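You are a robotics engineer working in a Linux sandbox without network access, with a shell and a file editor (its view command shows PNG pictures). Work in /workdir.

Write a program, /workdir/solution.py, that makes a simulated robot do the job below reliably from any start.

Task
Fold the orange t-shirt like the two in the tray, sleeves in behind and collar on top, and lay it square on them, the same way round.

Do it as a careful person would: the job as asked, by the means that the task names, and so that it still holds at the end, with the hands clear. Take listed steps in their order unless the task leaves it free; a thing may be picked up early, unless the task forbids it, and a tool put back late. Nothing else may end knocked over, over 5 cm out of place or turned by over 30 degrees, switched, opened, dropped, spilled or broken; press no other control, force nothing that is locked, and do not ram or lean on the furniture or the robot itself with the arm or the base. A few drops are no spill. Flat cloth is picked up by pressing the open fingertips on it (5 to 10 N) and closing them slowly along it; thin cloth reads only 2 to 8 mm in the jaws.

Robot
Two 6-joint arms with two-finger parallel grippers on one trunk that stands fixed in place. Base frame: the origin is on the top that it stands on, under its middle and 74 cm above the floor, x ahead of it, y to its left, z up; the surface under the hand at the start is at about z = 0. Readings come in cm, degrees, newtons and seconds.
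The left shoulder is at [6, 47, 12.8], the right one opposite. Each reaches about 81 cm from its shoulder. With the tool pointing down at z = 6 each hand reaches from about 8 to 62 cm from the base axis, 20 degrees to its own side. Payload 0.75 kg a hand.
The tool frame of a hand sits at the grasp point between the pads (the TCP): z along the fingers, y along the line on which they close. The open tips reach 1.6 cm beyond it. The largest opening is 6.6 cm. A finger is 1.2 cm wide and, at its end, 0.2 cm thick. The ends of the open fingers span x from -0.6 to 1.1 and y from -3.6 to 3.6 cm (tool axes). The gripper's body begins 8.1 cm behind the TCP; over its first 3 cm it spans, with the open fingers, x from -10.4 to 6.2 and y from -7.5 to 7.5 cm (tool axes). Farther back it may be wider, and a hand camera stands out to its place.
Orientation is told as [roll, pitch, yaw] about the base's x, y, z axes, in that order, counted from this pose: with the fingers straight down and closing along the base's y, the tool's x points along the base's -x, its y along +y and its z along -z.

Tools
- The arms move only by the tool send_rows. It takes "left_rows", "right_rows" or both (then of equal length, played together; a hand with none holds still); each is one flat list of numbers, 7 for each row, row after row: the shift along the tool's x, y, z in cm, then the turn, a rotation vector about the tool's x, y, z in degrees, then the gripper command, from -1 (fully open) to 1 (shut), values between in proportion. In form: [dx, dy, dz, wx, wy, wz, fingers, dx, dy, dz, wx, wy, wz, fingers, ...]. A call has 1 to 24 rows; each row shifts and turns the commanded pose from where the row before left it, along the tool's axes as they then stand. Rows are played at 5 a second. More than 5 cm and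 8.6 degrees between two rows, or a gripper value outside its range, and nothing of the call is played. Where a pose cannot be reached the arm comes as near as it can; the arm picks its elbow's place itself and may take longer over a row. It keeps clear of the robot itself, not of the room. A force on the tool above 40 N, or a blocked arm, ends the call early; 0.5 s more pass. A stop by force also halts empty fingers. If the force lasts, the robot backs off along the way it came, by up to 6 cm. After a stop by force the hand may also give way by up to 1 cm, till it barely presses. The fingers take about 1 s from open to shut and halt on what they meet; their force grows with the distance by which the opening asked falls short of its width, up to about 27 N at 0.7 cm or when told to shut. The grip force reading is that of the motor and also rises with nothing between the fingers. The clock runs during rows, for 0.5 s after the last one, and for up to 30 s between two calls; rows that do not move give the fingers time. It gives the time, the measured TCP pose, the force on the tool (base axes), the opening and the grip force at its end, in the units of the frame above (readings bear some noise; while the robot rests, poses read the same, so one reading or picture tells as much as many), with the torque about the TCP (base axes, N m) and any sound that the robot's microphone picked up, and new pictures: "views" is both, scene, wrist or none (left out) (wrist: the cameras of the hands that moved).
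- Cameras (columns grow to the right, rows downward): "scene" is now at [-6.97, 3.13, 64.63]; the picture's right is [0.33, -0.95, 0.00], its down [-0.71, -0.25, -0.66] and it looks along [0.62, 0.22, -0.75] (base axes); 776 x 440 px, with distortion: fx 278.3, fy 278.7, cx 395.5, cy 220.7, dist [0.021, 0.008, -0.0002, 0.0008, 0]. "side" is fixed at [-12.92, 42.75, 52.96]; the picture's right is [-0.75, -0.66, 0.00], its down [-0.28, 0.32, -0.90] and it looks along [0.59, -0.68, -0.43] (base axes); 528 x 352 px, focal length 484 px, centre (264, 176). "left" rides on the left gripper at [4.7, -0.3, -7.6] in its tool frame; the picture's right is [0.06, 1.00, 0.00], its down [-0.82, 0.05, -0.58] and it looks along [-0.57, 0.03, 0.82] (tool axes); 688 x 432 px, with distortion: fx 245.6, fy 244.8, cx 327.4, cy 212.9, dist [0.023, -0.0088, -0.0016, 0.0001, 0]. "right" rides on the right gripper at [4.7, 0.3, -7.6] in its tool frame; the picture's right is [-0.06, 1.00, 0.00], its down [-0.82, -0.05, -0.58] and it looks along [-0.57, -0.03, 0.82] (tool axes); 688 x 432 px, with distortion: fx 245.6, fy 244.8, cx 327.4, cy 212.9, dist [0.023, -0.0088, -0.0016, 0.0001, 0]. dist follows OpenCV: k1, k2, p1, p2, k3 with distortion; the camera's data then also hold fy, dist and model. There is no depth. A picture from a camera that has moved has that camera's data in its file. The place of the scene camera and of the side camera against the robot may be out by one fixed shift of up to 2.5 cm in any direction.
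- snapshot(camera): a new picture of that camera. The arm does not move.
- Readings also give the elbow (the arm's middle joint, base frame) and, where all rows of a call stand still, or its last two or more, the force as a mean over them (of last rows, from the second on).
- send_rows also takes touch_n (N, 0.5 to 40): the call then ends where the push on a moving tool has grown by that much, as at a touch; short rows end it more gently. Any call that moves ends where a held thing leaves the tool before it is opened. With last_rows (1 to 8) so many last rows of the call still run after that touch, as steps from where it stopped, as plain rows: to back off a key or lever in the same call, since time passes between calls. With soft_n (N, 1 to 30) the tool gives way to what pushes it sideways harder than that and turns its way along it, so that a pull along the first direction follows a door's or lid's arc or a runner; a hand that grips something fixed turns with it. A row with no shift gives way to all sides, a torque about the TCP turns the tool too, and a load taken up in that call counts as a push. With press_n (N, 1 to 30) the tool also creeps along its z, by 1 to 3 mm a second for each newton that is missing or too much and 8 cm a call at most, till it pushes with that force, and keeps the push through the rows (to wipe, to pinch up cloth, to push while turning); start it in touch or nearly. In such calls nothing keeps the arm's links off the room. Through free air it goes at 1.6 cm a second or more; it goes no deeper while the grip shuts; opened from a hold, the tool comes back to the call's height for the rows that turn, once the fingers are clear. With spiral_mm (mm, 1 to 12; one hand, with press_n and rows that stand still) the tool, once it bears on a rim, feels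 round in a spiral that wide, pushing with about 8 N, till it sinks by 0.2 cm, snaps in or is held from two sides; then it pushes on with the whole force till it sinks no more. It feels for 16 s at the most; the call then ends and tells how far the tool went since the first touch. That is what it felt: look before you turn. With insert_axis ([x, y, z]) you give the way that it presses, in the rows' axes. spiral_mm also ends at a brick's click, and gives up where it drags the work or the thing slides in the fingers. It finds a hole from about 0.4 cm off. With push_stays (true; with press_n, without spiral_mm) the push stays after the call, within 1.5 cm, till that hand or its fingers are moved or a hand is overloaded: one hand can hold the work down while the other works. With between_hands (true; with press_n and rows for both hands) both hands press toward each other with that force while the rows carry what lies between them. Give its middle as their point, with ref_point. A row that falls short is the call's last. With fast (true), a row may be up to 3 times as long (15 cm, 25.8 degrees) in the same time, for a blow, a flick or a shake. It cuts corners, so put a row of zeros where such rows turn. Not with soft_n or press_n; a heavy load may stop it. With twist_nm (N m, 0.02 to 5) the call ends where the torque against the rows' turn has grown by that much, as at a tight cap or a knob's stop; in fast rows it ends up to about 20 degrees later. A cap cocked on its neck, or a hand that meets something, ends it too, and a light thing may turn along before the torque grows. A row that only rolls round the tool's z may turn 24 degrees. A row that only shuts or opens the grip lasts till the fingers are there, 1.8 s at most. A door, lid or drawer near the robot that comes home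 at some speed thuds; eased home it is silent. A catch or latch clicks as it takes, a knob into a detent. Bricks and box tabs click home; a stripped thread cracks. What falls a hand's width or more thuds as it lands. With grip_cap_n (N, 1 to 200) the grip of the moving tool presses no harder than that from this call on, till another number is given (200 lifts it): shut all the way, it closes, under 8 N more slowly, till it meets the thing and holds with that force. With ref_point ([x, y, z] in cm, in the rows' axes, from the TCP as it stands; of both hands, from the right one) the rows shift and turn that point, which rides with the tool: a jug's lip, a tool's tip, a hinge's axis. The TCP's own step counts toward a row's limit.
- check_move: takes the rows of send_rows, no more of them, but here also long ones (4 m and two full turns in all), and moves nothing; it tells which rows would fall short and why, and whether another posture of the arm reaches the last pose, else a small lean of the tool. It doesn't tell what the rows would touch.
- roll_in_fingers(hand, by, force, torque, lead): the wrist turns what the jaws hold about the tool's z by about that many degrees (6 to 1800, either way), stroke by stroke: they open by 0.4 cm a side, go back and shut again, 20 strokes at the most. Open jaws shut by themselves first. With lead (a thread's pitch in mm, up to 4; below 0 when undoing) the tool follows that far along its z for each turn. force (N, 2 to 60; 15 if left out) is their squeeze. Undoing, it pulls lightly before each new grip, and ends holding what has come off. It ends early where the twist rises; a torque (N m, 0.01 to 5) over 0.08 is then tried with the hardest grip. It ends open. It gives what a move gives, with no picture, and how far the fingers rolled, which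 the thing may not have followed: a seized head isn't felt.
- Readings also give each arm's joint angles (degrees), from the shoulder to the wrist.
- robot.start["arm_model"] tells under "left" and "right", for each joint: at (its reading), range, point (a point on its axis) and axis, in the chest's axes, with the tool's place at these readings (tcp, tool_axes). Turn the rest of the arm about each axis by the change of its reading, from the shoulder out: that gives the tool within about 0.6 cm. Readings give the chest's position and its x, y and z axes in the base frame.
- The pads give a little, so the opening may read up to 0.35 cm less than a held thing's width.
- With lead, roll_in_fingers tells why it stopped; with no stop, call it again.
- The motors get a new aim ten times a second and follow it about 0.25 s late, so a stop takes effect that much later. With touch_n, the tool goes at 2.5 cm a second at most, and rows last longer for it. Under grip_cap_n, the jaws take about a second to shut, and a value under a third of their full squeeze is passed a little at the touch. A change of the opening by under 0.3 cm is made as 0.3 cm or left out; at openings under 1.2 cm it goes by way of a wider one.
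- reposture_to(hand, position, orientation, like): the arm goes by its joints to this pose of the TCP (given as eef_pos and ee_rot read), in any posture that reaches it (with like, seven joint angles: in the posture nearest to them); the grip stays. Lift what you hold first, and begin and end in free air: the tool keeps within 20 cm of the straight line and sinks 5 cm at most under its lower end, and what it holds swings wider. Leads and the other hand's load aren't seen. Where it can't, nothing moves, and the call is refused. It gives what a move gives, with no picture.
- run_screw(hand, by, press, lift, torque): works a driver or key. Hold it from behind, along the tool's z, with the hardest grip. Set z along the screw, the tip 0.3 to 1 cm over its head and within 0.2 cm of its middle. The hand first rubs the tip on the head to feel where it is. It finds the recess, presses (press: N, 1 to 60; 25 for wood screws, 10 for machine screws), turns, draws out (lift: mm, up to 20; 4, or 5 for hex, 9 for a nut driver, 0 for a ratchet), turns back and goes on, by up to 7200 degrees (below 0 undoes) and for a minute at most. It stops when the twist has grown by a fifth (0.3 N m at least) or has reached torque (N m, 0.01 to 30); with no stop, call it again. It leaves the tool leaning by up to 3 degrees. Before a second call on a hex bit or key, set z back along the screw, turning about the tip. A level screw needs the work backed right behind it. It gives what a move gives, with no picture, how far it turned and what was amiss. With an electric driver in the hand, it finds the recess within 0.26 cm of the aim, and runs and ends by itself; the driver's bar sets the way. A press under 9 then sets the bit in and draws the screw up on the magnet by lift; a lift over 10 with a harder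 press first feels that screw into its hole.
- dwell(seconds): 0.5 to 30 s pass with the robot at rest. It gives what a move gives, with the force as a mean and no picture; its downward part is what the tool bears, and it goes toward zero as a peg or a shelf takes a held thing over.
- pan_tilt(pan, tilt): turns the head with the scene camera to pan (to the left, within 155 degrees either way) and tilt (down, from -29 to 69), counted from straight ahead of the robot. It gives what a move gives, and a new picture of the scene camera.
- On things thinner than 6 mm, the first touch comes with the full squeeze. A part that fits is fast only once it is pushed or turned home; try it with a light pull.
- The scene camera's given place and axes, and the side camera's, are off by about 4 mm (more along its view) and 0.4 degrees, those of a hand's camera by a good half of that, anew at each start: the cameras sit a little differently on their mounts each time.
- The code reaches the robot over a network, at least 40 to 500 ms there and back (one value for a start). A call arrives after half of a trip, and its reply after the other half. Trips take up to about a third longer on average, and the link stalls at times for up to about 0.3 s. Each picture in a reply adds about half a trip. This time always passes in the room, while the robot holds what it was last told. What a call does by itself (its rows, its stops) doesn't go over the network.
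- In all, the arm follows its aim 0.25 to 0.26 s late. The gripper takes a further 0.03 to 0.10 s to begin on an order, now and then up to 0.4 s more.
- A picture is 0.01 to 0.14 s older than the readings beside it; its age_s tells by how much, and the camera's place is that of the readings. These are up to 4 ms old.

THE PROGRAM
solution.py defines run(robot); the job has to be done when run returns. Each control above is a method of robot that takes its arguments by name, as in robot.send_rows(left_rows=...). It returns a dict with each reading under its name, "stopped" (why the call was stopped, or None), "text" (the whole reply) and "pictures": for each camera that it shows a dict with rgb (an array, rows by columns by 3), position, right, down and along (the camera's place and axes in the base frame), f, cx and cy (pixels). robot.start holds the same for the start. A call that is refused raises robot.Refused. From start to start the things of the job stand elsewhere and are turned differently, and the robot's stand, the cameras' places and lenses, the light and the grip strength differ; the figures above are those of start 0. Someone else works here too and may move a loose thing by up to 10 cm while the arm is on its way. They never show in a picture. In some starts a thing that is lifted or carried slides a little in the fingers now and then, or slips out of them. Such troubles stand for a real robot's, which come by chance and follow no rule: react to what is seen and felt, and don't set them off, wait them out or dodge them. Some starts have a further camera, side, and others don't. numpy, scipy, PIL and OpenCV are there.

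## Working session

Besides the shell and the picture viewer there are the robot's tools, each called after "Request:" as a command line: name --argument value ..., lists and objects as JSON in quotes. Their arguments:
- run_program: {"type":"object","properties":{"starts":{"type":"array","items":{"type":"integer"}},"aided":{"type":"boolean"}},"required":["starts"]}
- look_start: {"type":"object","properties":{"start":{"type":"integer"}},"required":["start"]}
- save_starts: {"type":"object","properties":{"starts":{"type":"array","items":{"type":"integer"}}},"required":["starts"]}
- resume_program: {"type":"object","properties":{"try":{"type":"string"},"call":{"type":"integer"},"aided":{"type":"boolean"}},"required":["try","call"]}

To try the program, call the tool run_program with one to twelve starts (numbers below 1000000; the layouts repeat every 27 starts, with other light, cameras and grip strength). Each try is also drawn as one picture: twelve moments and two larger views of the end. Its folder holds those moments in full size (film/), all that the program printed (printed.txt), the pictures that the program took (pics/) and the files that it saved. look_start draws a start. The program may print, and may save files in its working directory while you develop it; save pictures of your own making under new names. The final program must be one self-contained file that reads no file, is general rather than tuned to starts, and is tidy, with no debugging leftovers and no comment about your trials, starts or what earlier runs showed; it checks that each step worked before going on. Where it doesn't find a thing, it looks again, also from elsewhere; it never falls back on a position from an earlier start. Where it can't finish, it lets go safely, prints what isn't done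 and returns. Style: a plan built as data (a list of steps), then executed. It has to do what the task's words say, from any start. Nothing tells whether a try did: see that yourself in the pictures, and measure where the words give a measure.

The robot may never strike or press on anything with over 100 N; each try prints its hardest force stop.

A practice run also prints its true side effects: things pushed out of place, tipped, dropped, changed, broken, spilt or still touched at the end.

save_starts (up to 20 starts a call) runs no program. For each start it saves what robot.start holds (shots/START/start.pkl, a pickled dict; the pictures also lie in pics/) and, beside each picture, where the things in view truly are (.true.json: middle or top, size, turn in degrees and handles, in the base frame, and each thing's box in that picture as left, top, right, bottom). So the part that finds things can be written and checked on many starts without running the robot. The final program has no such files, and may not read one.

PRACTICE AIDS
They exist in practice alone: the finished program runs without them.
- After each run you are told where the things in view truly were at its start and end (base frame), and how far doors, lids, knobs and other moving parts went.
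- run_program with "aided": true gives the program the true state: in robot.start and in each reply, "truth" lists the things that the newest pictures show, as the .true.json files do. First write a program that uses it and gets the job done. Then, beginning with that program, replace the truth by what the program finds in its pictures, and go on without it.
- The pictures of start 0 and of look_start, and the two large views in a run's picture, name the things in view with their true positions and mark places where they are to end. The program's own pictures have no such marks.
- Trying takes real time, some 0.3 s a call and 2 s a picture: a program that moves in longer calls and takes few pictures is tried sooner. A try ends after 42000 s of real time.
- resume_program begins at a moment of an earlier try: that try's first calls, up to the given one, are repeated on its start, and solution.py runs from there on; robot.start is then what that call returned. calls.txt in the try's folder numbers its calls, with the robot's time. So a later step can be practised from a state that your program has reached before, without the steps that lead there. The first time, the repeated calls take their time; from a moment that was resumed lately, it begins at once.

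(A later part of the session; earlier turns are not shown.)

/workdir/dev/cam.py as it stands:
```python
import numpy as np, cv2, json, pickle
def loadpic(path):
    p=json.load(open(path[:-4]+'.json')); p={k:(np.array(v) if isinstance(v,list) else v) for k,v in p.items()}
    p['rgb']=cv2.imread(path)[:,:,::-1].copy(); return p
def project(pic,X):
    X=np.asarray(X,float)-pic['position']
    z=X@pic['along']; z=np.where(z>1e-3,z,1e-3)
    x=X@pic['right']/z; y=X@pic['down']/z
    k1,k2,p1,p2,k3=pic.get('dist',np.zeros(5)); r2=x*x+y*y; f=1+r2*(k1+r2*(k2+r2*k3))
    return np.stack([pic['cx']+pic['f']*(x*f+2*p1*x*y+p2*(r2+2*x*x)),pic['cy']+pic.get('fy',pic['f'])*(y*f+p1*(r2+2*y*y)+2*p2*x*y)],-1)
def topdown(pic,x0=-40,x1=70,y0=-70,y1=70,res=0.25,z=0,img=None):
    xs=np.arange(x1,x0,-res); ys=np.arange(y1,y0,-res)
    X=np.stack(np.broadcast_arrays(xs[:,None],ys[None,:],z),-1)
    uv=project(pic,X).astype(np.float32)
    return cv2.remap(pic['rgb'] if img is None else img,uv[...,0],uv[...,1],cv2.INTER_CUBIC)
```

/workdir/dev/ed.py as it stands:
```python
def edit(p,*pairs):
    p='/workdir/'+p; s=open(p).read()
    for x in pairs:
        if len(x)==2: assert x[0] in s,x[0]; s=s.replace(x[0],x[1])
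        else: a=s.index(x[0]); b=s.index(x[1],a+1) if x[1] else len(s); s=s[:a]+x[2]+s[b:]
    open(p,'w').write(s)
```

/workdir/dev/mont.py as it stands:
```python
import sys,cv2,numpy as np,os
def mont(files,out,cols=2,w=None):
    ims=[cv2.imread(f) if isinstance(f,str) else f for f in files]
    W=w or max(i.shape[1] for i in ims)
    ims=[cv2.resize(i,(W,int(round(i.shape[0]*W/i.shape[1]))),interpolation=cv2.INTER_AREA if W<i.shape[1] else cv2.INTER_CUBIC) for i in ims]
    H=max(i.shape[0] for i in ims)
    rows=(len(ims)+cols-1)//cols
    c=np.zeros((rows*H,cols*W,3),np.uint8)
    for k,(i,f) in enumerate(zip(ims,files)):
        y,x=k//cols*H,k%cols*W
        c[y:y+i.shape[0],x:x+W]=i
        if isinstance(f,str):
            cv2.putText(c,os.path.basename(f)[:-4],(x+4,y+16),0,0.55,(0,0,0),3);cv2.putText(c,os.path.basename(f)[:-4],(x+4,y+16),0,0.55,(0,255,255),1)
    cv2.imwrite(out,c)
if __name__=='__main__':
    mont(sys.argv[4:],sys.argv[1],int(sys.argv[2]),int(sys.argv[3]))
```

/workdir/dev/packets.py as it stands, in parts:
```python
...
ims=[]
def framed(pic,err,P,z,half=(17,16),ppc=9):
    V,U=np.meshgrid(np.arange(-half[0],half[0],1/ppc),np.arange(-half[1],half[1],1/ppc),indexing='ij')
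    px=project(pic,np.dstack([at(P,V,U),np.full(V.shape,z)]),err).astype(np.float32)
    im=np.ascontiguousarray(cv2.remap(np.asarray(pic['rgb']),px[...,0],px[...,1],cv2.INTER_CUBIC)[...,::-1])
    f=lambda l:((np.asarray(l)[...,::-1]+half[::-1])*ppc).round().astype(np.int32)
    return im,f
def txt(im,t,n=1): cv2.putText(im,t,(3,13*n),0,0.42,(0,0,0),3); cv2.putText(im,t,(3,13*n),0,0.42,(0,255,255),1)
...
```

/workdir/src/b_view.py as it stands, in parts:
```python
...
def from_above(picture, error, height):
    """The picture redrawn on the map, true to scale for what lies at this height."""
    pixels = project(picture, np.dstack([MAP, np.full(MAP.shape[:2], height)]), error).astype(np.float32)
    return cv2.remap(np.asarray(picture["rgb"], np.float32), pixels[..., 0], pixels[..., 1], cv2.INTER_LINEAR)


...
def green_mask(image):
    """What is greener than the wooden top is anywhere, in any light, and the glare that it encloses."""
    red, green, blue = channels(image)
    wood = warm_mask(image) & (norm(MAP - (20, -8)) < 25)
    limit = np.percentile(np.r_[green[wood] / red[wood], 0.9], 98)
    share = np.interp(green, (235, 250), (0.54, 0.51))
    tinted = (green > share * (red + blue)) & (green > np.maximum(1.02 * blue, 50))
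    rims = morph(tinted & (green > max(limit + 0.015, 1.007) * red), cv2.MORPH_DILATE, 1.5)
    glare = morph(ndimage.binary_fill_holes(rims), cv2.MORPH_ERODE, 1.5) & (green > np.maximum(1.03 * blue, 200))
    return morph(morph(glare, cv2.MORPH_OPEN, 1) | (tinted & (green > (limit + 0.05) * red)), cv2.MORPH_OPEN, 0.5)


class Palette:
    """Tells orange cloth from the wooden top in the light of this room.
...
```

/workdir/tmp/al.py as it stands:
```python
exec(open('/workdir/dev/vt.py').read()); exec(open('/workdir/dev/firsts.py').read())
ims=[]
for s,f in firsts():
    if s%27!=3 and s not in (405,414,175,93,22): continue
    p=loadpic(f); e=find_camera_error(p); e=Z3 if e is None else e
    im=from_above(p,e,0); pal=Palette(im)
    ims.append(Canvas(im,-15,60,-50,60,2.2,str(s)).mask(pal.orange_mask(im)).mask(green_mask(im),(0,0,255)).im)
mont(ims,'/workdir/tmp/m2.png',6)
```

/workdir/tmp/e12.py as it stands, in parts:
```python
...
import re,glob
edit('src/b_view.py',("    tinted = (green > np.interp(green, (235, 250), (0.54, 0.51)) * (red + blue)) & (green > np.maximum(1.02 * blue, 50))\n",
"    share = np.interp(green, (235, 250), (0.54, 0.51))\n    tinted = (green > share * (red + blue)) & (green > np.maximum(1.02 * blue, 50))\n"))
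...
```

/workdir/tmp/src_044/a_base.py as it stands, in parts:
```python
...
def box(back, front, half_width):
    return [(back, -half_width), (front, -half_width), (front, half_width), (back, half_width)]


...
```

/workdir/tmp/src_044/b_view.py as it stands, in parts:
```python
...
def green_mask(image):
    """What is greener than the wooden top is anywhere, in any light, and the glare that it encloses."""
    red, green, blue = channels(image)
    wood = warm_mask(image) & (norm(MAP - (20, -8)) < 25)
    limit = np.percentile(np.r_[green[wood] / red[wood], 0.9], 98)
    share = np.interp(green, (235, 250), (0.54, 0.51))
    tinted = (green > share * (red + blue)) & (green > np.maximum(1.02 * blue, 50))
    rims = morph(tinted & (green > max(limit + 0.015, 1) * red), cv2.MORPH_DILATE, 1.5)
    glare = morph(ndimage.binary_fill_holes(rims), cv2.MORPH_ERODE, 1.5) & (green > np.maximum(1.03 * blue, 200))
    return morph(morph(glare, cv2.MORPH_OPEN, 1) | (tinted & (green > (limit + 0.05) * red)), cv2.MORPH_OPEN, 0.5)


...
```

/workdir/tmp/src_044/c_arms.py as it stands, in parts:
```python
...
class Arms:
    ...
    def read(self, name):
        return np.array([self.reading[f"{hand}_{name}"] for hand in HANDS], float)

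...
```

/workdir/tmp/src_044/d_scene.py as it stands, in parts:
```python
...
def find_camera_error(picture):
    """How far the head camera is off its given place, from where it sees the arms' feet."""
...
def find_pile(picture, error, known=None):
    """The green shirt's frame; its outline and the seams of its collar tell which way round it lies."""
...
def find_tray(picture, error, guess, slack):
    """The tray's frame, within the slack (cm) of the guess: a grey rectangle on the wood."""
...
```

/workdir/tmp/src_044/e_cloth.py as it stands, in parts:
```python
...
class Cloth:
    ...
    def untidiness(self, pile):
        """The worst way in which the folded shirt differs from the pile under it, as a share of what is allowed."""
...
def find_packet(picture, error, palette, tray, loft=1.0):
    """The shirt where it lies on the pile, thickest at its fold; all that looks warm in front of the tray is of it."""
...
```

View /workdir/tmp/m2.png

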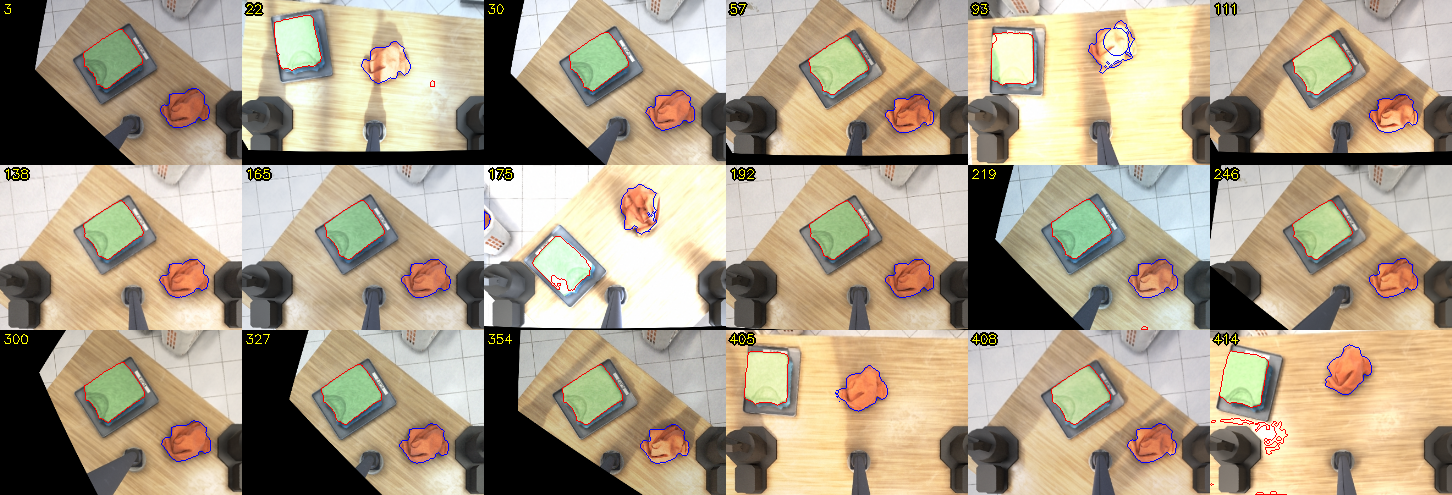

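```bash
cd /workdir; python3 - <<'E'
import sys; sys.path.insert(0,'dev')
from ed import edit
edit('src/b_view.py',
('''    share = np.interp(green, (235, 250), (0.54, 0.51))
''','''    share = np.interp(green * (green > red + 2), (235, 250), (0.54, 0.51))
'''),('max(limit + 0.015, 1.007)','max(limit + 0.015, 1)'))
E
timeout 200 python3 tmp/al.py; timeout 350 python3 dev/look0.py | cut -c1-100
```

```text
240 5 [(175, 13, 254), (93, 12, 254), (22, 22, 248), (32, 5, 239), (205, 16, 236), (19, 19, 236), (5
```

View /workdir/tmp/m2.png

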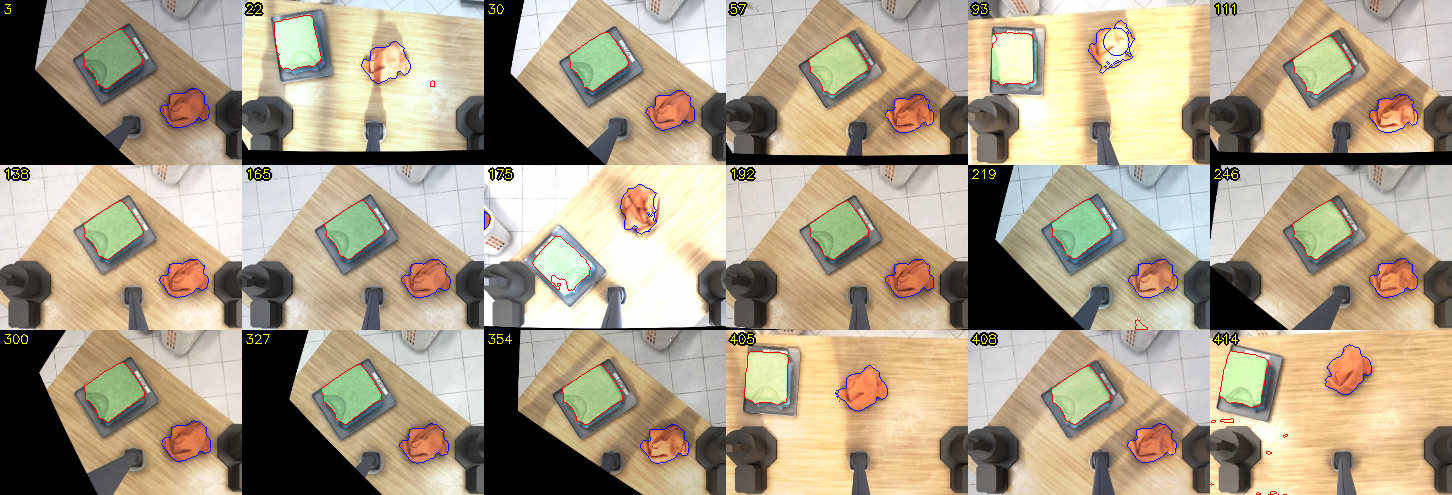

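```bash
cd /workdir; cat src/[a-y]_*.py > solution.py; python3 -m py_compile solution.py; cp -r src tmp/src_045
```

```text
(no output)
```

Request:
run_program --starts '[417,418,419,420,421,422,423,424,425,426,427,428]'

```text
start 417: the program ran to its end; ended at 173 s after 68 calls; force stops 0; side effects: none; picture: runs/045_start417/film.png
truly, at the start (base frame, cm): orange t-shirt middle [37.8, -5.2, 3.4], its own corners (two of the hem, then the upper outer ends) [[41.3, -1.5, 0.1], [38.7, -7.7, 0.1], [37.2, -14.6, 0.1], [36.9, 2.7, 0.1]], the middle of its top edge [37.9, -8.5, 6.2], 18% lying open; folded green t-shirt middle [30.9, 37.5, 3.5], turned 89.0 degrees; folded blue t-shirt middle [29.9, 37.6, 1.4], turned 87.0 degrees; ironing tray middle [31.6, 37.0, 0.7], turned 88.0 degrees
truly, at the end (base frame, cm): orange t-shirt middle [34.3, 36.3, 5.7], its own corners (two of the hem, then the upper outer ends) [[25.7, 33.4, 5.2], [26.0, 38.0, 4.9], [31.8, 33.9, 4.7], [33.4, 37.2, 6.4]], the middle of its top edge [23.2, 37.1, 4.7], 28% lying open; folded green t-shirt middle [32.7, 36.7, 3.5], turned 86.0 degrees; folded blue t-shirt middle [31.6, 37.0, 1.4], turned 84.0 degrees; ironing tray middle [33.3, 36.2, 0.7], turned 85.0 degrees
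The shirt lies folded on the pile, and the tray is in its place.

start 418: the program ran to its end; ended at 1166 s after 384 calls; force stops 0; side effects: none; picture: runs/045_start418/film.png
truly, at the start (base frame, cm): orange t-shirt middle [37.4, -10.8, 3.4], its own corners (two of the hem, then the upper outer ends) [[33.8, -7.2, 0.1], [39.9, -10.0, 0.1], [46.8, -11.6, 0.1], [29.5, -11.4, 0.1]], the middle of its top edge [40.7, -10.8, 6.2], 18% lying open; folded green t-shirt middle [13.1, 22.6, 3.5], turned 136.0 degrees; folded blue t-shirt middle [12.7, 21.5, 1.4], turned 133.0 degrees; ironing tray middle [14.0, 22.7, 0.7], turned 135.0 degrees
truly, at the end (base frame, cm): orange t-shirt middle [13.7, 23.0, 5.9], its own corners (two of the hem, then the upper outer ends) [[10.3, 14.7, 4.9], [6.8, 18.9, 4.7], [15.4, 21.4, 4.6], [8.8, 23.5, 5.5]], the middle of its top edge [5.4, 15.8, 4.7], 28% lying open; folded green t-shirt middle [13.7, 22.0, 3.5], turned 135.0 degrees; folded blue t-shirt middle [13.2, 21.1, 1.4], turned 132.0 degrees; ironing tray middle [14.4, 22.1, 0.7], turned 134.0 degrees
Setback while trying to open the shirt out until its hem shows: a hand has no hold on the shirt
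Setback while trying to fold the sleeves in behind and lay the shirt on the pile: the shirt doesn't show on the pile
Setback while trying to spread the shirt, front up: stopped in row 14 (left hand): the held thing left the tool; the commanded pose is now the measured one
Setback while trying to fold the sleeves in behind and lay the shirt on the pile: a hand fell short of its place
Setback while trying to fold the sleeves in behind and lay the shirt on the pile: a hand fell short of its place
Setback while trying to fold the sleeves in behind and lay the shirt on the pile: a hand fell short of its place
The shirt lies folded on the pile, and the tray is in its place.

start 419: the program ran to its end; ended at 181 s after 68 calls; force stops 0; side effects: none; picture: runs/045_start419/film.png
truly, at the start (base frame, cm): orange t-shirt middle [29.4, -11.2, 3.4], its own corners (two of the hem, then the upper outer ends) [[32.0, -7.0, 0.1], [30.7, -13.5, 0.1], [30.5, -20.6, 0.1], [27.0, -3.6, 0.1]], the middle of its top edge [30.0, -14.5, 6.2], 18% lying open; folded green t-shirt middle [29.8, 31.5, 3.5], turned 107.0 degrees; folded blue t-shirt middle [28.9, 30.2, 1.4], turned 105.0 degrees; ironing tray middle [30.6, 31.2, 0.7], turned 106.0 degrees
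truly, at the end (base frame, cm): orange t-shirt middle [31.3, 31.3, 5.7], its own corners (two of the hem, then the upper outer ends) [[26.1, 25.0, 5.6], [24.1, 29.0, 4.7], [31.2, 28.1, 4.7], [28.9, 33.6, 5.8]], the middle of its top edge [20.9, 27.2, 5.0], 29% lying open; folded green t-shirt middle [30.7, 31.0, 3.5], turned 108.0 degrees; folded blue t-shirt middle [29.8, 29.8, 1.4], turned 105.0 degrees; ironing tray middle [31.4, 30.7, 0.7], turned 107.0 degrees
The shirt lies folded on the pile, and the tray is in its place.

start 420: the program ran to its end; ended at 218 s after 78 calls; force stops 0; side effects: none; picture: runs/045_start420/film.png
truly, at the start (base frame, cm): orange t-shirt middle [33.1, -7.6, 3.4], its own corners (two of the hem, then the upper outer ends) [[34.1, -2.7, 0.1], [35.1, -9.3, 0.1], [37.4, -16.0, 0.1], [28.2, -1.3, 0.1]], the middle of its top edge [34.8, -10.4, 6.2], 18% lying open; folded green t-shirt middle [29.7, 30.1, 3.5], turned 84.0 degrees; folded blue t-shirt middle [28.7, 30.4, 1.4], turned 81.0 degrees; ironing tray middle [30.3, 29.6, 0.7], turned 82.0 degrees
truly, at the end (base frame, cm): orange t-shirt middle [33.7, 29.0, 5.6], its own corners (two of the hem, then the upper outer ends) [[23.8, 27.1, 4.7], [27.1, 30.0, 4.7], [34.2, 26.0, 4.9], [31.1, 33.3, 5.9]], the middle of its top edge [21.7, 28.7, 4.7], 28% lying open; folded green t-shirt middle [31.2, 29.4, 3.5], turned 83.0 degrees; folded blue t-shirt middle [30.2, 29.6, 1.4], turned 80.0 degrees; ironing tray middle [31.7, 28.9, 0.7], turned 82.0 degrees
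The shirt lies folded on the pile, and the tray is in its place.

start 421: the program ran to its end; ended at 211 s after 74 calls; force stops 0; side effects: none; picture: runs/045_start421/film.png
truly, at the start (base frame, cm): orange t-shirt middle [29.7, 3.9, 3.4], its own corners (two of the hem, then the upper outer ends) [[32.6, 8.0, 0.1], [30.9, 1.6, 0.1], [30.4, -5.5, 0.1], [27.7, 11.6, 0.1]], the middle of its top edge [30.2, 0.6, 6.2], 18% lying open; folded green t-shirt middle [35.4, 38.5, 3.5], turned 95.0 degrees; folded blue t-shirt middle [34.5, 38.0, 1.4], turned 92.0 degrees; ironing tray middle [36.2, 38.1, 0.7], turned 93.0 degrees
truly, at the end (base frame, cm): orange t-shirt middle [36.6, 38.3, 5.8], its own corners (two of the hem, then the upper outer ends) [[32.1, 35.0, 5.4], [27.8, 39.8, 4.7], [36.7, 37.6, 4.7], [34.5, 39.7, 6.1]], the middle of its top edge [25.5, 38.1, 4.7], 29% lying open; folded green t-shirt middle [35.5, 38.6, 3.5], turned 93.0 degrees; folded blue t-shirt middle [34.5, 38.3, 1.4], turned 91.0 degrees; ironing tray middle [36.1, 38.2, 0.7], turned 92.0 degrees
The shirt lies folded on the pile, and the tray is in its place.

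start 422: the program ran to its end; ended at 1413 s after 504 calls; force stops 2, the hardest at 61 N; side effects: none; picture: runs/045_start422/film.png
truly, at the start (base frame, cm): orange t-shirt middle [37.2, -8.1, 3.4], its own corners (two of the hem, then the upper outer ends) [[37.2, -3.0, 0.1], [39.5, -9.3, 0.1], [43.3, -15.3, 0.1], [31.1, -3.0, 0.1]], the middle of its top edge [39.5, -10.5, 6.2], 18% lying open; folded green t-shirt middle [38.5, 32.0, 3.5], turned 96.0 degrees; folded blue t-shirt middle [37.3, 31.3, 1.4], turned 94.0 degrees; ironing tray middle [39.2, 31.6, 0.7], turned 95.0 degrees
truly, at the end (base frame, cm): orange t-shirt middle [40.0, 30.7, 5.8], its own corners (two of the hem, then the upper outer ends) [[31.6, 23.3, 4.7], [33.3, 27.4, 4.7], [41.4, 27.9, 4.7], [35.9, 31.9, 5.9]], the middle of its top edge [28.7, 28.7, 4.7], 29% lying open; folded green t-shirt middle [39.4, 30.5, 3.5], turned 102.0 degrees; folded blue t-shirt middle [38.3, 29.3, 1.4], turned 99.0 degrees; ironing tray middle [39.9, 30.2, 0.7], turned 101.0 degrees
Setback while trying to spread the shirt, front up: stopped in row 14 (right hand): the held thing left the tool; the commanded pose is now the measured one
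Setback while trying to spread the shirt, front up: a hand has no hold on the shirt
Setback while trying to spread the shirt, front up: a hand has no hold on the shirt
Setback while trying to spread the shirt, front up: stopped in row 1 (right hand): the force on the tool passed its limit at 61 N (the readings are from after the stop); the commanded pose is now the measured one
Setback while trying to spread the shirt, front up: stopped in row 1 (right hand): the force on the tool passed its limit at 52 N (the readings are from after the stop); the commanded pose is now the measured one
The shirt lies folded on the pile, and the tray is in its place.

start 423: the program ran to its end; ended at 159 s after 68 calls; force stops 0; side effects: none; picture: runs/045_start423/film.png
truly, at the start (base frame, cm): orange t-shirt middle [38.4, 5.5, 3.4], its own corners (two of the hem, then the upper outer ends) [[41.4, 9.5, 0.1], [39.6, 3.2, 0.1], [38.8, -3.9, 0.1], [36.7, 13.3, 0.1]], the middle of its top edge [38.8, 2.2, 6.2], 18% lying open; folded green t-shirt middle [46.4, 38.9, 3.5], turned 73.0 degrees; folded blue t-shirt middle [45.4, 39.2, 1.4], turned 71.0 degrees; ironing tray middle [46.9, 38.2, 0.7], turned 72.0 degrees
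truly, at the end (base frame, cm): orange t-shirt middle [47.7, 38.9, 5.8], its own corners (two of the hem, then the upper outer ends) [[37.8, 40.4, 5.0], [42.1, 43.1, 4.7], [47.0, 36.1, 4.7], [42.5, 41.2, 5.0]], the middle of its top edge [37.8, 43.2, 4.7], 28% lying open; folded green t-shirt middle [46.5, 39.8, 3.5], turned 68.0 degrees; folded blue t-shirt middle [45.5, 39.8, 1.4], turned 65.0 degrees; ironing tray middle [46.9, 39.1, 0.7], turned 67.0 degrees
The shirt lies folded on the pile, and the tray is in its place.

start 424: the program ran to its end; ended at 165 s after 61 calls; force stops 0; side effects: none; picture: runs/045_start424/film.png
truly, at the start (base frame, cm): orange t-shirt middle [32.4, -3.8, 3.4], its own corners (two of the hem, then the upper outer ends) [[33.3, 1.2, 0.1], [34.5, -5.4, 0.1], [37.0, -12.0, 0.1], [27.3, 2.3, 0.1]], the middle of its top edge [34.2, -6.6, 6.2], 18% lying open; folded green t-shirt middle [37.4, 36.4, 3.5], turned 89.0 degrees; folded blue t-shirt middle [36.3, 36.7, 1.4], turned 86.0 degrees; ironing tray middle [38.0, 35.9, 0.7], turned 88.0 degrees
truly, at the end (base frame, cm): orange t-shirt middle [38.4, 34.7, 5.8], its own corners (two of the hem, then the upper outer ends) [[28.5, 28.5, 5.0], [28.9, 35.4, 4.8], [36.7, 32.4, 5.2], [38.8, 35.9, 7.0]], the middle of its top edge [27.8, 33.5, 5.5], 28% lying open; folded green t-shirt middle [37.4, 35.0, 3.5], turned 94.0 degrees; folded blue t-shirt middle [36.4, 34.8, 1.4], turned 92.0 degrees; ironing tray middle [38.0, 34.6, 0.7], turned 93.0 degrees
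The shirt lies folded on the pile, and the tray is in its place.

start 425: the program ran to its end; ended at 190 s after 70 calls; force stops 0; side effects: none; picture: runs/045_start425/film.png
truly, at the start (base frame, cm): orange t-shirt middle [26.4, -1.1, 3.4], its own corners (two of the hem, then the upper outer ends) [[26.6, 3.9, 0.1], [28.7, -2.4, 0.1], [32.0, -8.6, 0.1], [20.6, 4.3, 0.1]], the middle of its top edge [28.6, -3.6, 6.2], 18% lying open; folded green t-shirt middle [35.1, 37.6, 3.5], turned 80.0 degrees; folded blue t-shirt middle [34.2, 38.0, 1.4], turned 78.0 degrees; ironing tray middle [35.7, 37.0, 0.7], turned 79.0 degrees
truly, at the end (base frame, cm): orange t-shirt middle [36.4, 37.5, 5.7], its own corners (two of the hem, then the upper outer ends) [[27.1, 37.9, 4.7], [28.0, 43.0, 4.7], [35.2, 35.2, 4.6], [34.0, 38.3, 6.1]], the middle of its top edge [25.4, 39.4, 4.9], 28% lying open; folded green t-shirt middle [35.5, 38.1, 3.5], turned 77.0 degrees; folded blue t-shirt middle [34.5, 38.5, 1.4], turned 74.0 degrees; ironing tray middle [35.8, 37.6, 0.7], turned 76.0 degrees
The shirt lies folded on the pile, and the tray is in its place.

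start 426: the program ran to its end; ended at 171 s after 66 calls; force stops 0; side effects: none; picture: runs/045_start426/film.png
truly, at the start (base frame, cm): orange t-shirt middle [31.9, -0.5, 3.4], its own corners (two of the hem, then the upper outer ends) [[34.6, 3.7, 0.1], [33.1, -2.8, 0.1], [32.9, -9.9, 0.1], [29.6, 7.1, 0.1]], the middle of its top edge [32.5, -3.7, 6.2], 18% lying open; folded green t-shirt middle [32.2, 32.8, 3.5], turned 81.0 degrees; folded blue t-shirt middle [31.3, 33.1, 1.4], turned 78.0 degrees; ironing tray middle [32.8, 32.2, 0.7], turned 79.0 degrees
truly, at the end (base frame, cm): orange t-shirt middle [33.9, 32.8, 5.7], its own corners (two of the hem, then the upper outer ends) [[25.4, 33.5, 4.7], [26.6, 35.4, 4.7], [32.6, 31.8, 4.9], [34.1, 35.5, 6.1]], the middle of its top edge [22.8, 35.6, 4.8], 28% lying open; folded green t-shirt middle [32.5, 33.1, 3.5], turned 77.0 degrees; folded blue t-shirt middle [31.6, 33.5, 1.4], turned 75.0 degrees; ironing tray middle [33.0, 32.5, 0.7], turned 76.0 degrees
The shirt lies folded on the pile, and the tray is in its place.

start 427: the program ran to its end; ended at 210 s after 78 calls; force stops 0; side effects: none; picture: runs/045_start427/film.png
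truly, at the start (base frame, cm): orange t-shirt middle [30.0, -5.0, 3.4], its own corners (two of the hem, then the upper outer ends) [[33.8, -1.7, 0.1], [30.7, -7.6, 0.1], [28.5, -14.3, 0.1], [29.9, 2.9, 0.1]], the middle of its top edge [29.7, -8.3, 6.2], 18% lying open; folded green t-shirt middle [37.9, 32.7, 3.5], turned 100.0 degrees; folded blue t-shirt middle [36.8, 31.7, 1.4], turned 97.0 degrees; ironing tray middle [38.7, 32.4, 0.7], turned 99.0 degrees
truly, at the end (base frame, cm): orange t-shirt middle [39.7, 33.5, 5.7], its own corners (two of the hem, then the upper outer ends) [[30.1, 29.0, 4.7], [31.4, 32.1, 4.7], [38.1, 31.2, 4.7], [37.0, 35.7, 5.7]], the middle of its top edge [28.9, 32.1, 4.7], 29% lying open; folded green t-shirt middle [39.3, 33.0, 3.5], turned 99.0 degrees; folded blue t-shirt middle [38.2, 31.9, 1.4], turned 97.0 degrees; ironing tray middle [40.0, 32.7, 0.7], turned 98.0 degrees
The shirt lies folded on the pile, and the tray is in its place.

start 428: the program ran to its end; ended at 172 s after 62 calls; force stops 0; side effects: none; picture: runs/045_start428/film.png
truly, at the start (base frame, cm): orange t-shirt middle [23.1, -1.7, 3.4], its own corners (two of the hem, then the upper outer ends) [[25.4, 2.9, 0.1], [24.6, -3.8, 0.1], [25.1, -10.9, 0.1], [20.0, 5.7, 0.1]], the middle of its top edge [24.0, -4.8, 6.2], 18% lying open; folded green t-shirt middle [32.7, 32.8, 3.5], turned 74.0 degrees; folded blue t-shirt middle [31.7, 33.1, 1.4], turned 71.0 degrees; ironing tray middle [33.2, 32.2, 0.7], turned 72.0 degrees
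truly, at the end (base frame, cm): orange t-shirt middle [32.4, 32.0, 5.8], its own corners (two of the hem, then the upper outer ends) [[24.2, 32.2, 5.9], [26.6, 35.6, 5.3], [29.3, 29.9, 4.9], [30.4, 36.7, 6.2]], the middle of its top edge [20.8, 34.1, 4.5], 29% lying open; folded green t-shirt middle [32.2, 31.8, 3.5], turned 78.0 degrees; folded blue t-shirt middle [31.2, 32.3, 1.4], turned 76.0 degrees; ironing tray middle [32.5, 31.3, 0.7], turned 77.0 degrees
The shirt lies folded on the pile, and the tray is in its place.
```

```bash
cd /workdir; timeout 570 python3 dev/seen.py 045
```

```text
417 72 untidy 0.67 L,R,fold,top [-0.4 -0.   1.4 -0.9] max [-0.   0.5  2.1 -0.7] min [-0.8 -0.1  0.7 -1.5] neck [-0.25  0.18]
418 81 untidy 1.43 L,R,fold,top [ 0.9  0.1 -2.4  3.3] max [ 1.2  0.7 -1.5  4.2] min [ 0.2 -1.4 -2.8  2.5] neck [2.25 0.24]
418 236 untidy 0.85 L,R,fold,top [ 1.   0.2 -1.9  1.7] max [ 1.5  0.5 -0.6  2.1] min [ 0.2 -0.8 -2.3 -0.8] neck [1.25 0.45]
418 397 untidy 0.57 L,R,fold,top [ 0.6 -0.8 -0.4 -0.1] max [ 0.7 -0.1 -0.   0.7] min [ 0.4 -1.  -0.8 -1. ] neck [1.25 0.24]
419 72 untidy 0.50 L,R,fold,top [ 0.4  0.2 -0.5 -0.1] max [ 1.   0.2 -0.3  0.5] min [-0.1 -0.4 -1.8 -1.1] neck [0.   0.28]
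420 85 untidy 0.47 L,R,fold,top [ 0.7 -0.6  0.1 -0.6] max [ 2.1 -0.1  0.7 -0.2] min [ 0.1 -0.8 -0.8 -1.3] neck [-0.75  0.19]
421 80 untidy 0.54 L,R,fold,top [ 0.2  0.6 -0.5 -0.1] max [0.4 1.  1.5 0.1] min [-0.6  0.4 -0.8 -0.8] neck [0.25 0.25]
422 83 untidy 1.40 L,R,fold,top [ 1.4  0.1  1.2 -0.4] max [2.1 0.7 2.4 0.3] min [-1.3 -0.5  1.  -1.8] neck [0.25 0.57]
422 200 untidy 1.07 L,R,fold,top [ 2.2 -0.1  1.2 -0.5] max [2.5 0.5 2.1 0.1] min [ 1.4 -0.6  0.9 -1.3] neck [-0.25  0.29]
422 408 untidy 2.38 L,R,fold,top [ 0.7 -0.5  3.5  0.5] max [1.1 0.5 5.1 2.2] min [-0.8 -1.3  0.7 -0.1] neck [-1.    0.56]
422 505 untidy 1.02 L,R,fold,top [ 1.   0.6 -0.4  0.4] max [1.7 1.5 1.6 0.7] min [-0.4 -0.  -1.1 -0.3] neck [0.25 0.27]
423 72 untidy 0.62 L,R,fold,top [ 0.4 -0.1  0.6 -0.4] max [0.5 0.4 1.4 1.2] min [-0.1 -0.5 -1.1 -1.2] neck [1.   0.37]
424 65 untidy 0.58 L,R,fold,top [-0.1  0.9 -0.6 -0.4] max [ 0.4  1.  -0.1 -0.2] min [-0.9  0.5 -1.4 -1.1] neck [-0.75  0.22]
425 73 untidy 0.65 L,R,fold,top [ 0.6  0.7 -1.1  0.4] max [ 0.7  1.  -0.6  0.7] min [ 0.1  0.4 -2.3 -0.3] neck [-1.    0.15]
426 69 untidy 0.36 L,R,fold,top [-0.  -0.1 -0.   0.1] max [0.4 0.5 0.2 0.5] min [-0.8 -0.5 -1.  -0.5] neck [0.75 0.18]
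427 74 untidy 1.12 L,R,fold,top [ 0.2  0.4  0.4 -0.3] max [0.9 0.6 2.1 0.2] min [-1.   0.1 -0.8 -0.8] neck [0.5  0.22]
427 92 untidy 0.70 L,R,fold,top [ 0.9 -0.5  0.6 -0.3] max [ 1.4 -0.3  2.9 -0. ] min [-0.  -0.6  0.1 -1.3] neck [1.   0.23]
428 66 untidy 0.74 L,R,fold,top [ 0.1 -0.3 -0.4  1. ] max [ 1.   0.2 -0.   1.4] min [-0.3 -0.6 -2.  -0.1] neck [-0.5   0.22]
```

View /workdir/tmp/m.png

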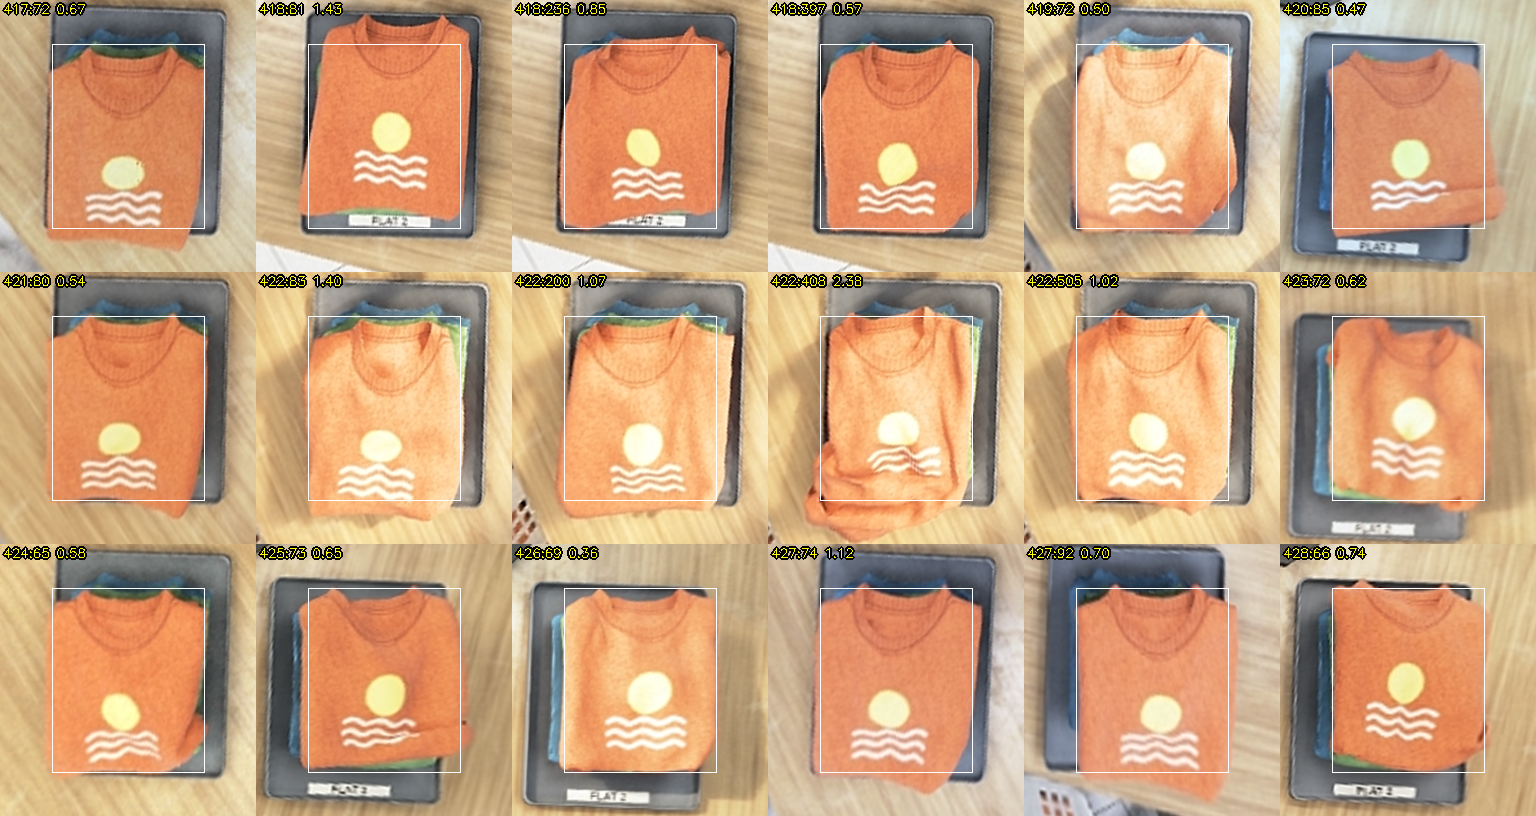

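```bash
cd /workdir; grep -v "send_rows$" runs/045_start422/calls.txt | head -30; timeout 570 python3 dev/seen.py 045 422 --story --ppc 1.8 --cols 11 --box=0,60,-34,46; python3 -c "
import cv2; print(cv2.imread('/workdir/tmp/m.png').shape)"
```

```text
2 4.1 s pan_tilt
(1080, 1584, 3)
```

View /workdir/tmp/m.png

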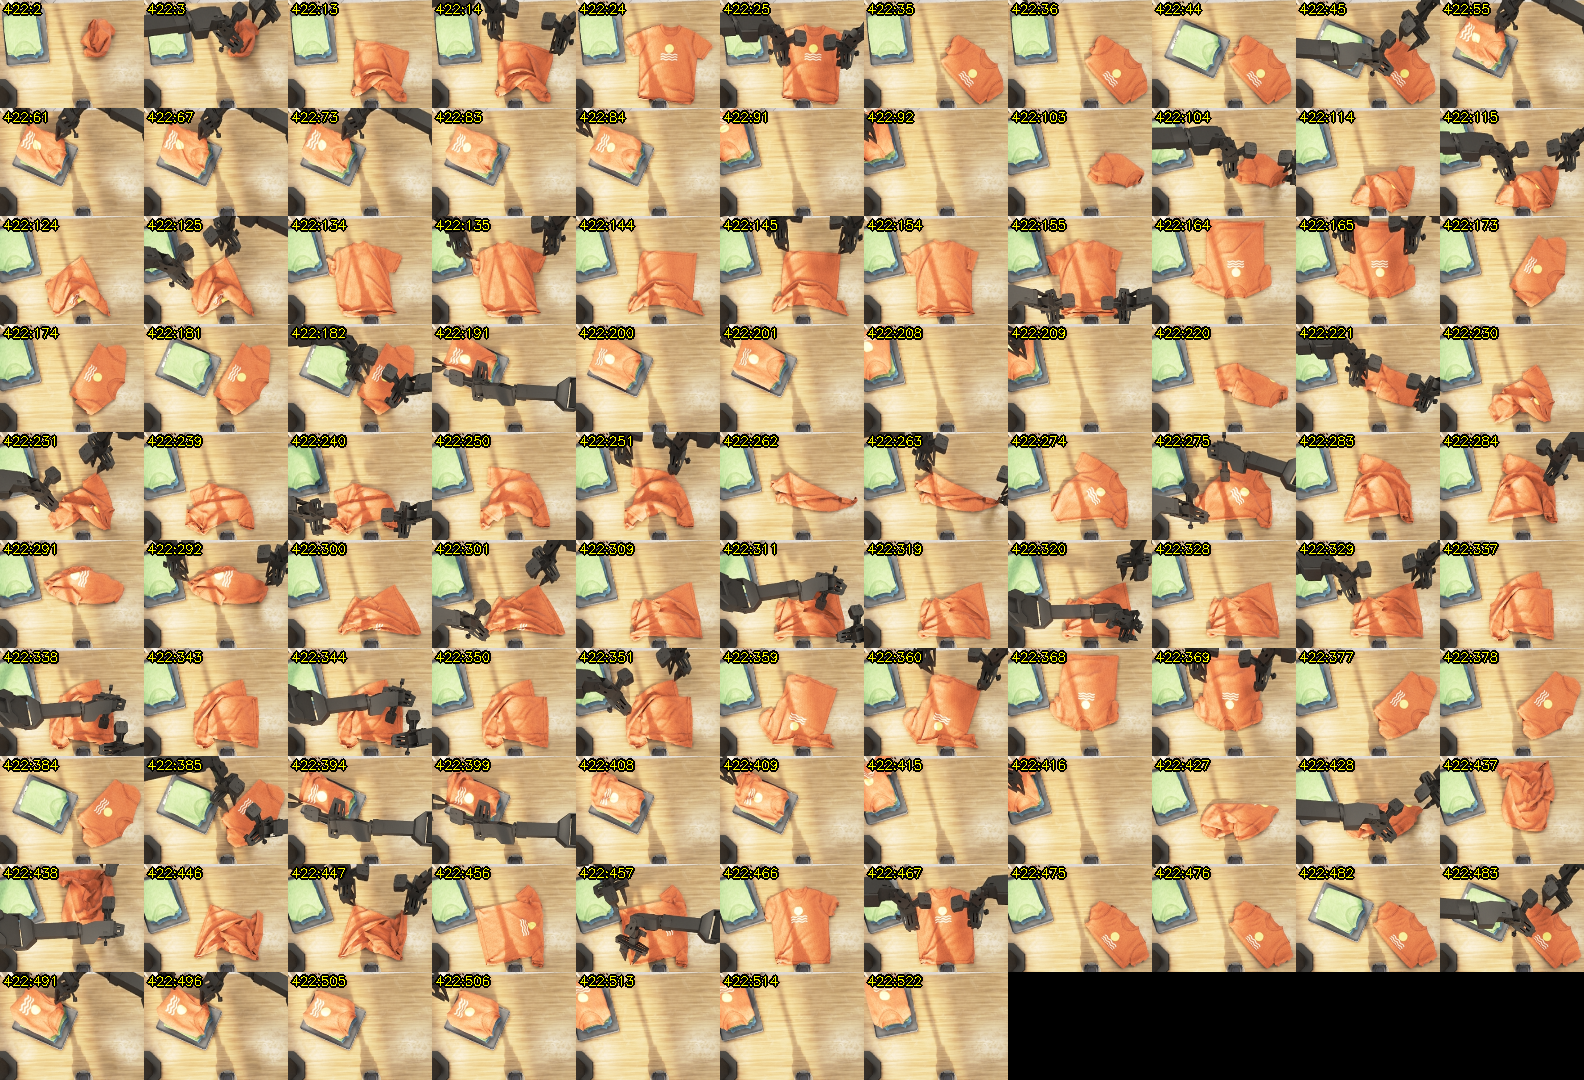

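```bash
cd /workdir; timeout 570 python3 dev/seen.py 045 418 --story --ppc 1.7 --cols 10 --box=-8,62,-46,46; python3 -c "
import cv2; print(cv2.imread('/workdir/tmp/m.png').shape)"
```

```text
(1071, 1570, 3)
```

View /workdir/tmp/m.png

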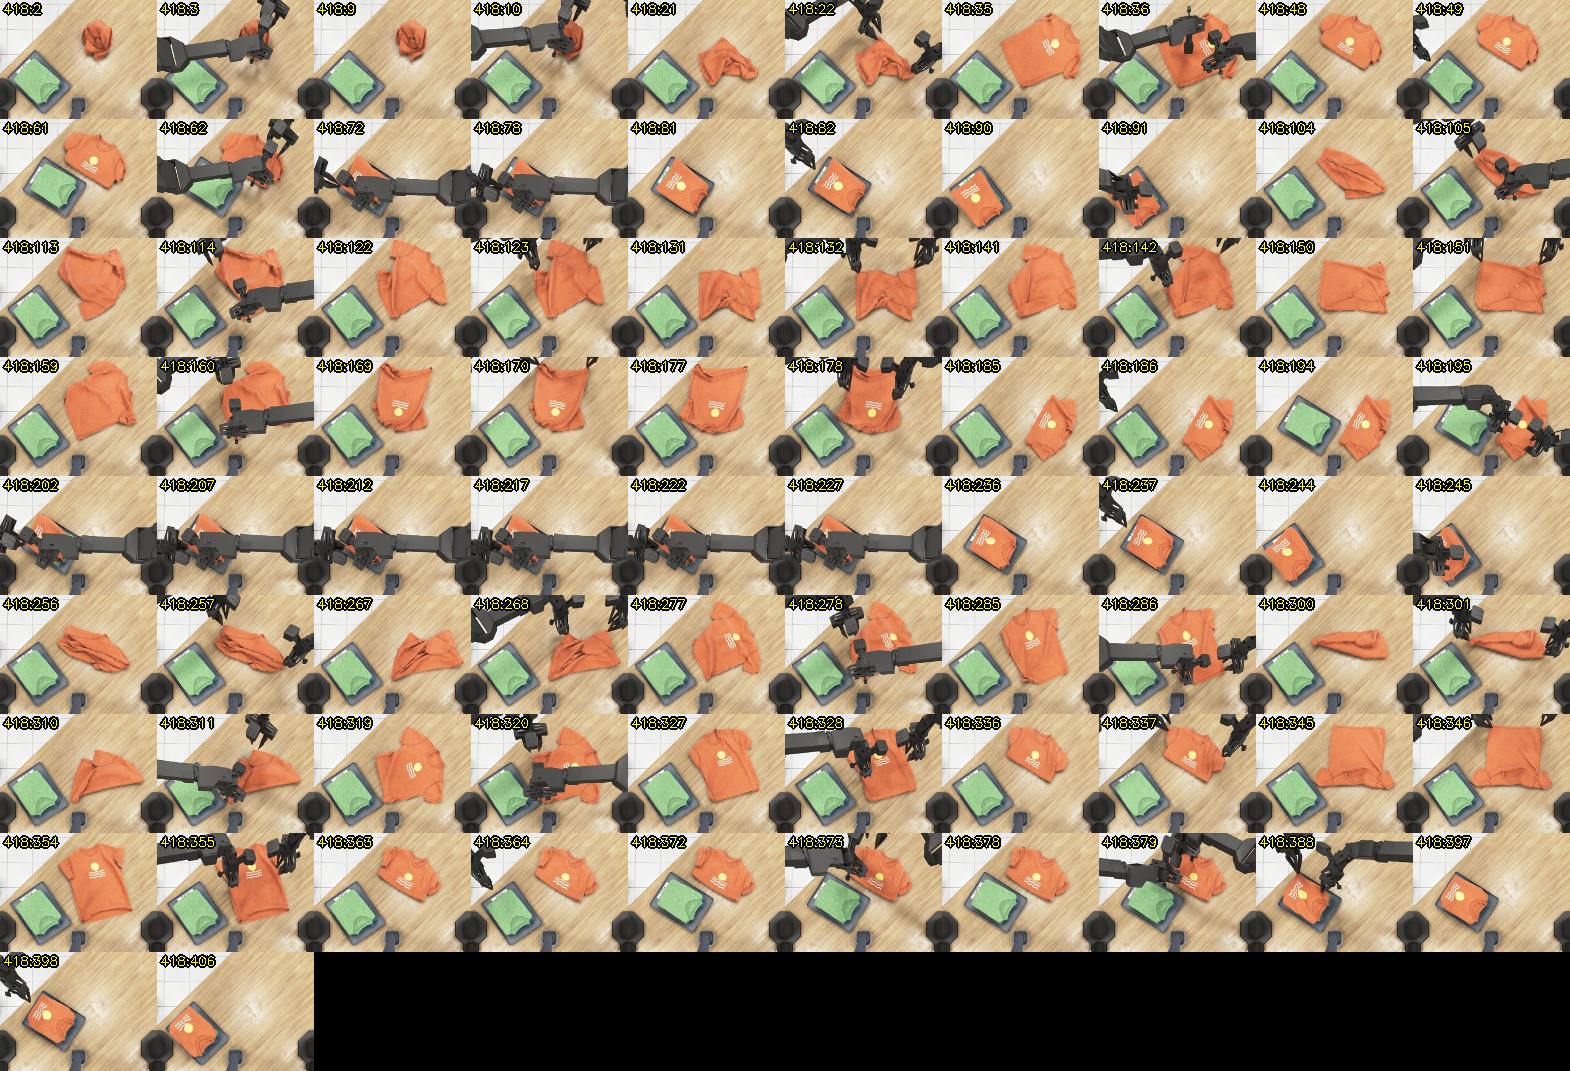

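```bash
cd /workdir; cat > dev/lays.py <<'E'
# collects the laying pictures of clean runs: -> tmp/lays.pkl
exec(open('/workdir/dev/vt.py').read())
num=lambda f:int(os.path.basename(f).split('_')[0])
out=pickle.load(open('/workdir/tmp/lays.pkl','rb')) if os.path.exists('/workdir/tmp/lays.pkl') else []
for run in sys.argv[1:]:
  out=[o for o in out if o['run']!=run]
  for d in sorted(glob.glob(f'/workdir/runs/{run}_start*')):
    fs=sorted(glob.glob(d+'/pics/*_scene.png'),key=num)[1:]; ns=[num(f) for f in fs]
    p0=loadpic(fs[0]); err=find_camera_error(p0); pal=Palette(from_above(p0,err,0))
    kind=['L' if (n+1 in ns or n+2 in ns or n==ns[-1]) else 'H' if (n-1 in ns or n-2 in ns) else 'Y' for n in ns]
    import re
    for m in re.finditer('LH(Y+)L',''.join(kind)):
        pic=loadpic(fs[m.start()]); pile=find_pile(pic,err)
        if pile is None: print('no pile',fs[m.start()]); continue
        tray=find_tray(pic,err,pile,3.2)
        out.append(dict(run=run,s=int(d.split('start')[1]),err=err,pal=dict(greens=pal.greens,reds=pal.reds),pile=pile,tray=tray,before=fs[m.start()],lays=fs[m.start(1):m.end(1)],after=fs[m.end()-1]))
pickle.dump(out,open('/workdir/tmp/lays.pkl','wb')); print(len(out))
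E
timeout 500 python3 dev/lays.py 044 045
cat > tmp/ly.py <<'E'
__name__='x'
exec(open('/workdir/dev/packets.py').read())
L=pickle.load(open('/workdir/tmp/lays.pkl','rb')); ims=[]
for o in L:
    pal=Palette.__new__(Palette); vars(pal).update(o['pal'])
    pic=loadpic(o['lays'][-1]); P=o['pile']
    im,g=framed(pic,o['err'],P,6.4,ppc=6); cv2.polylines(im,[g(box(-11.45,11.45,9.45))],True,(255,255,255),1)
    a=find_packet(loadpic(o['after']),o['err'],pal,o['tray'])
    txt(im,f"{o['s']} n{len(o['lays'])} h{P[2]:.0f} {a.untidiness(P):.2f}"); ims.append(im)
mont(ims,'/workdir/tmp/m.png',8)
E
python3 tmp/ly.py
```

```text
32
```

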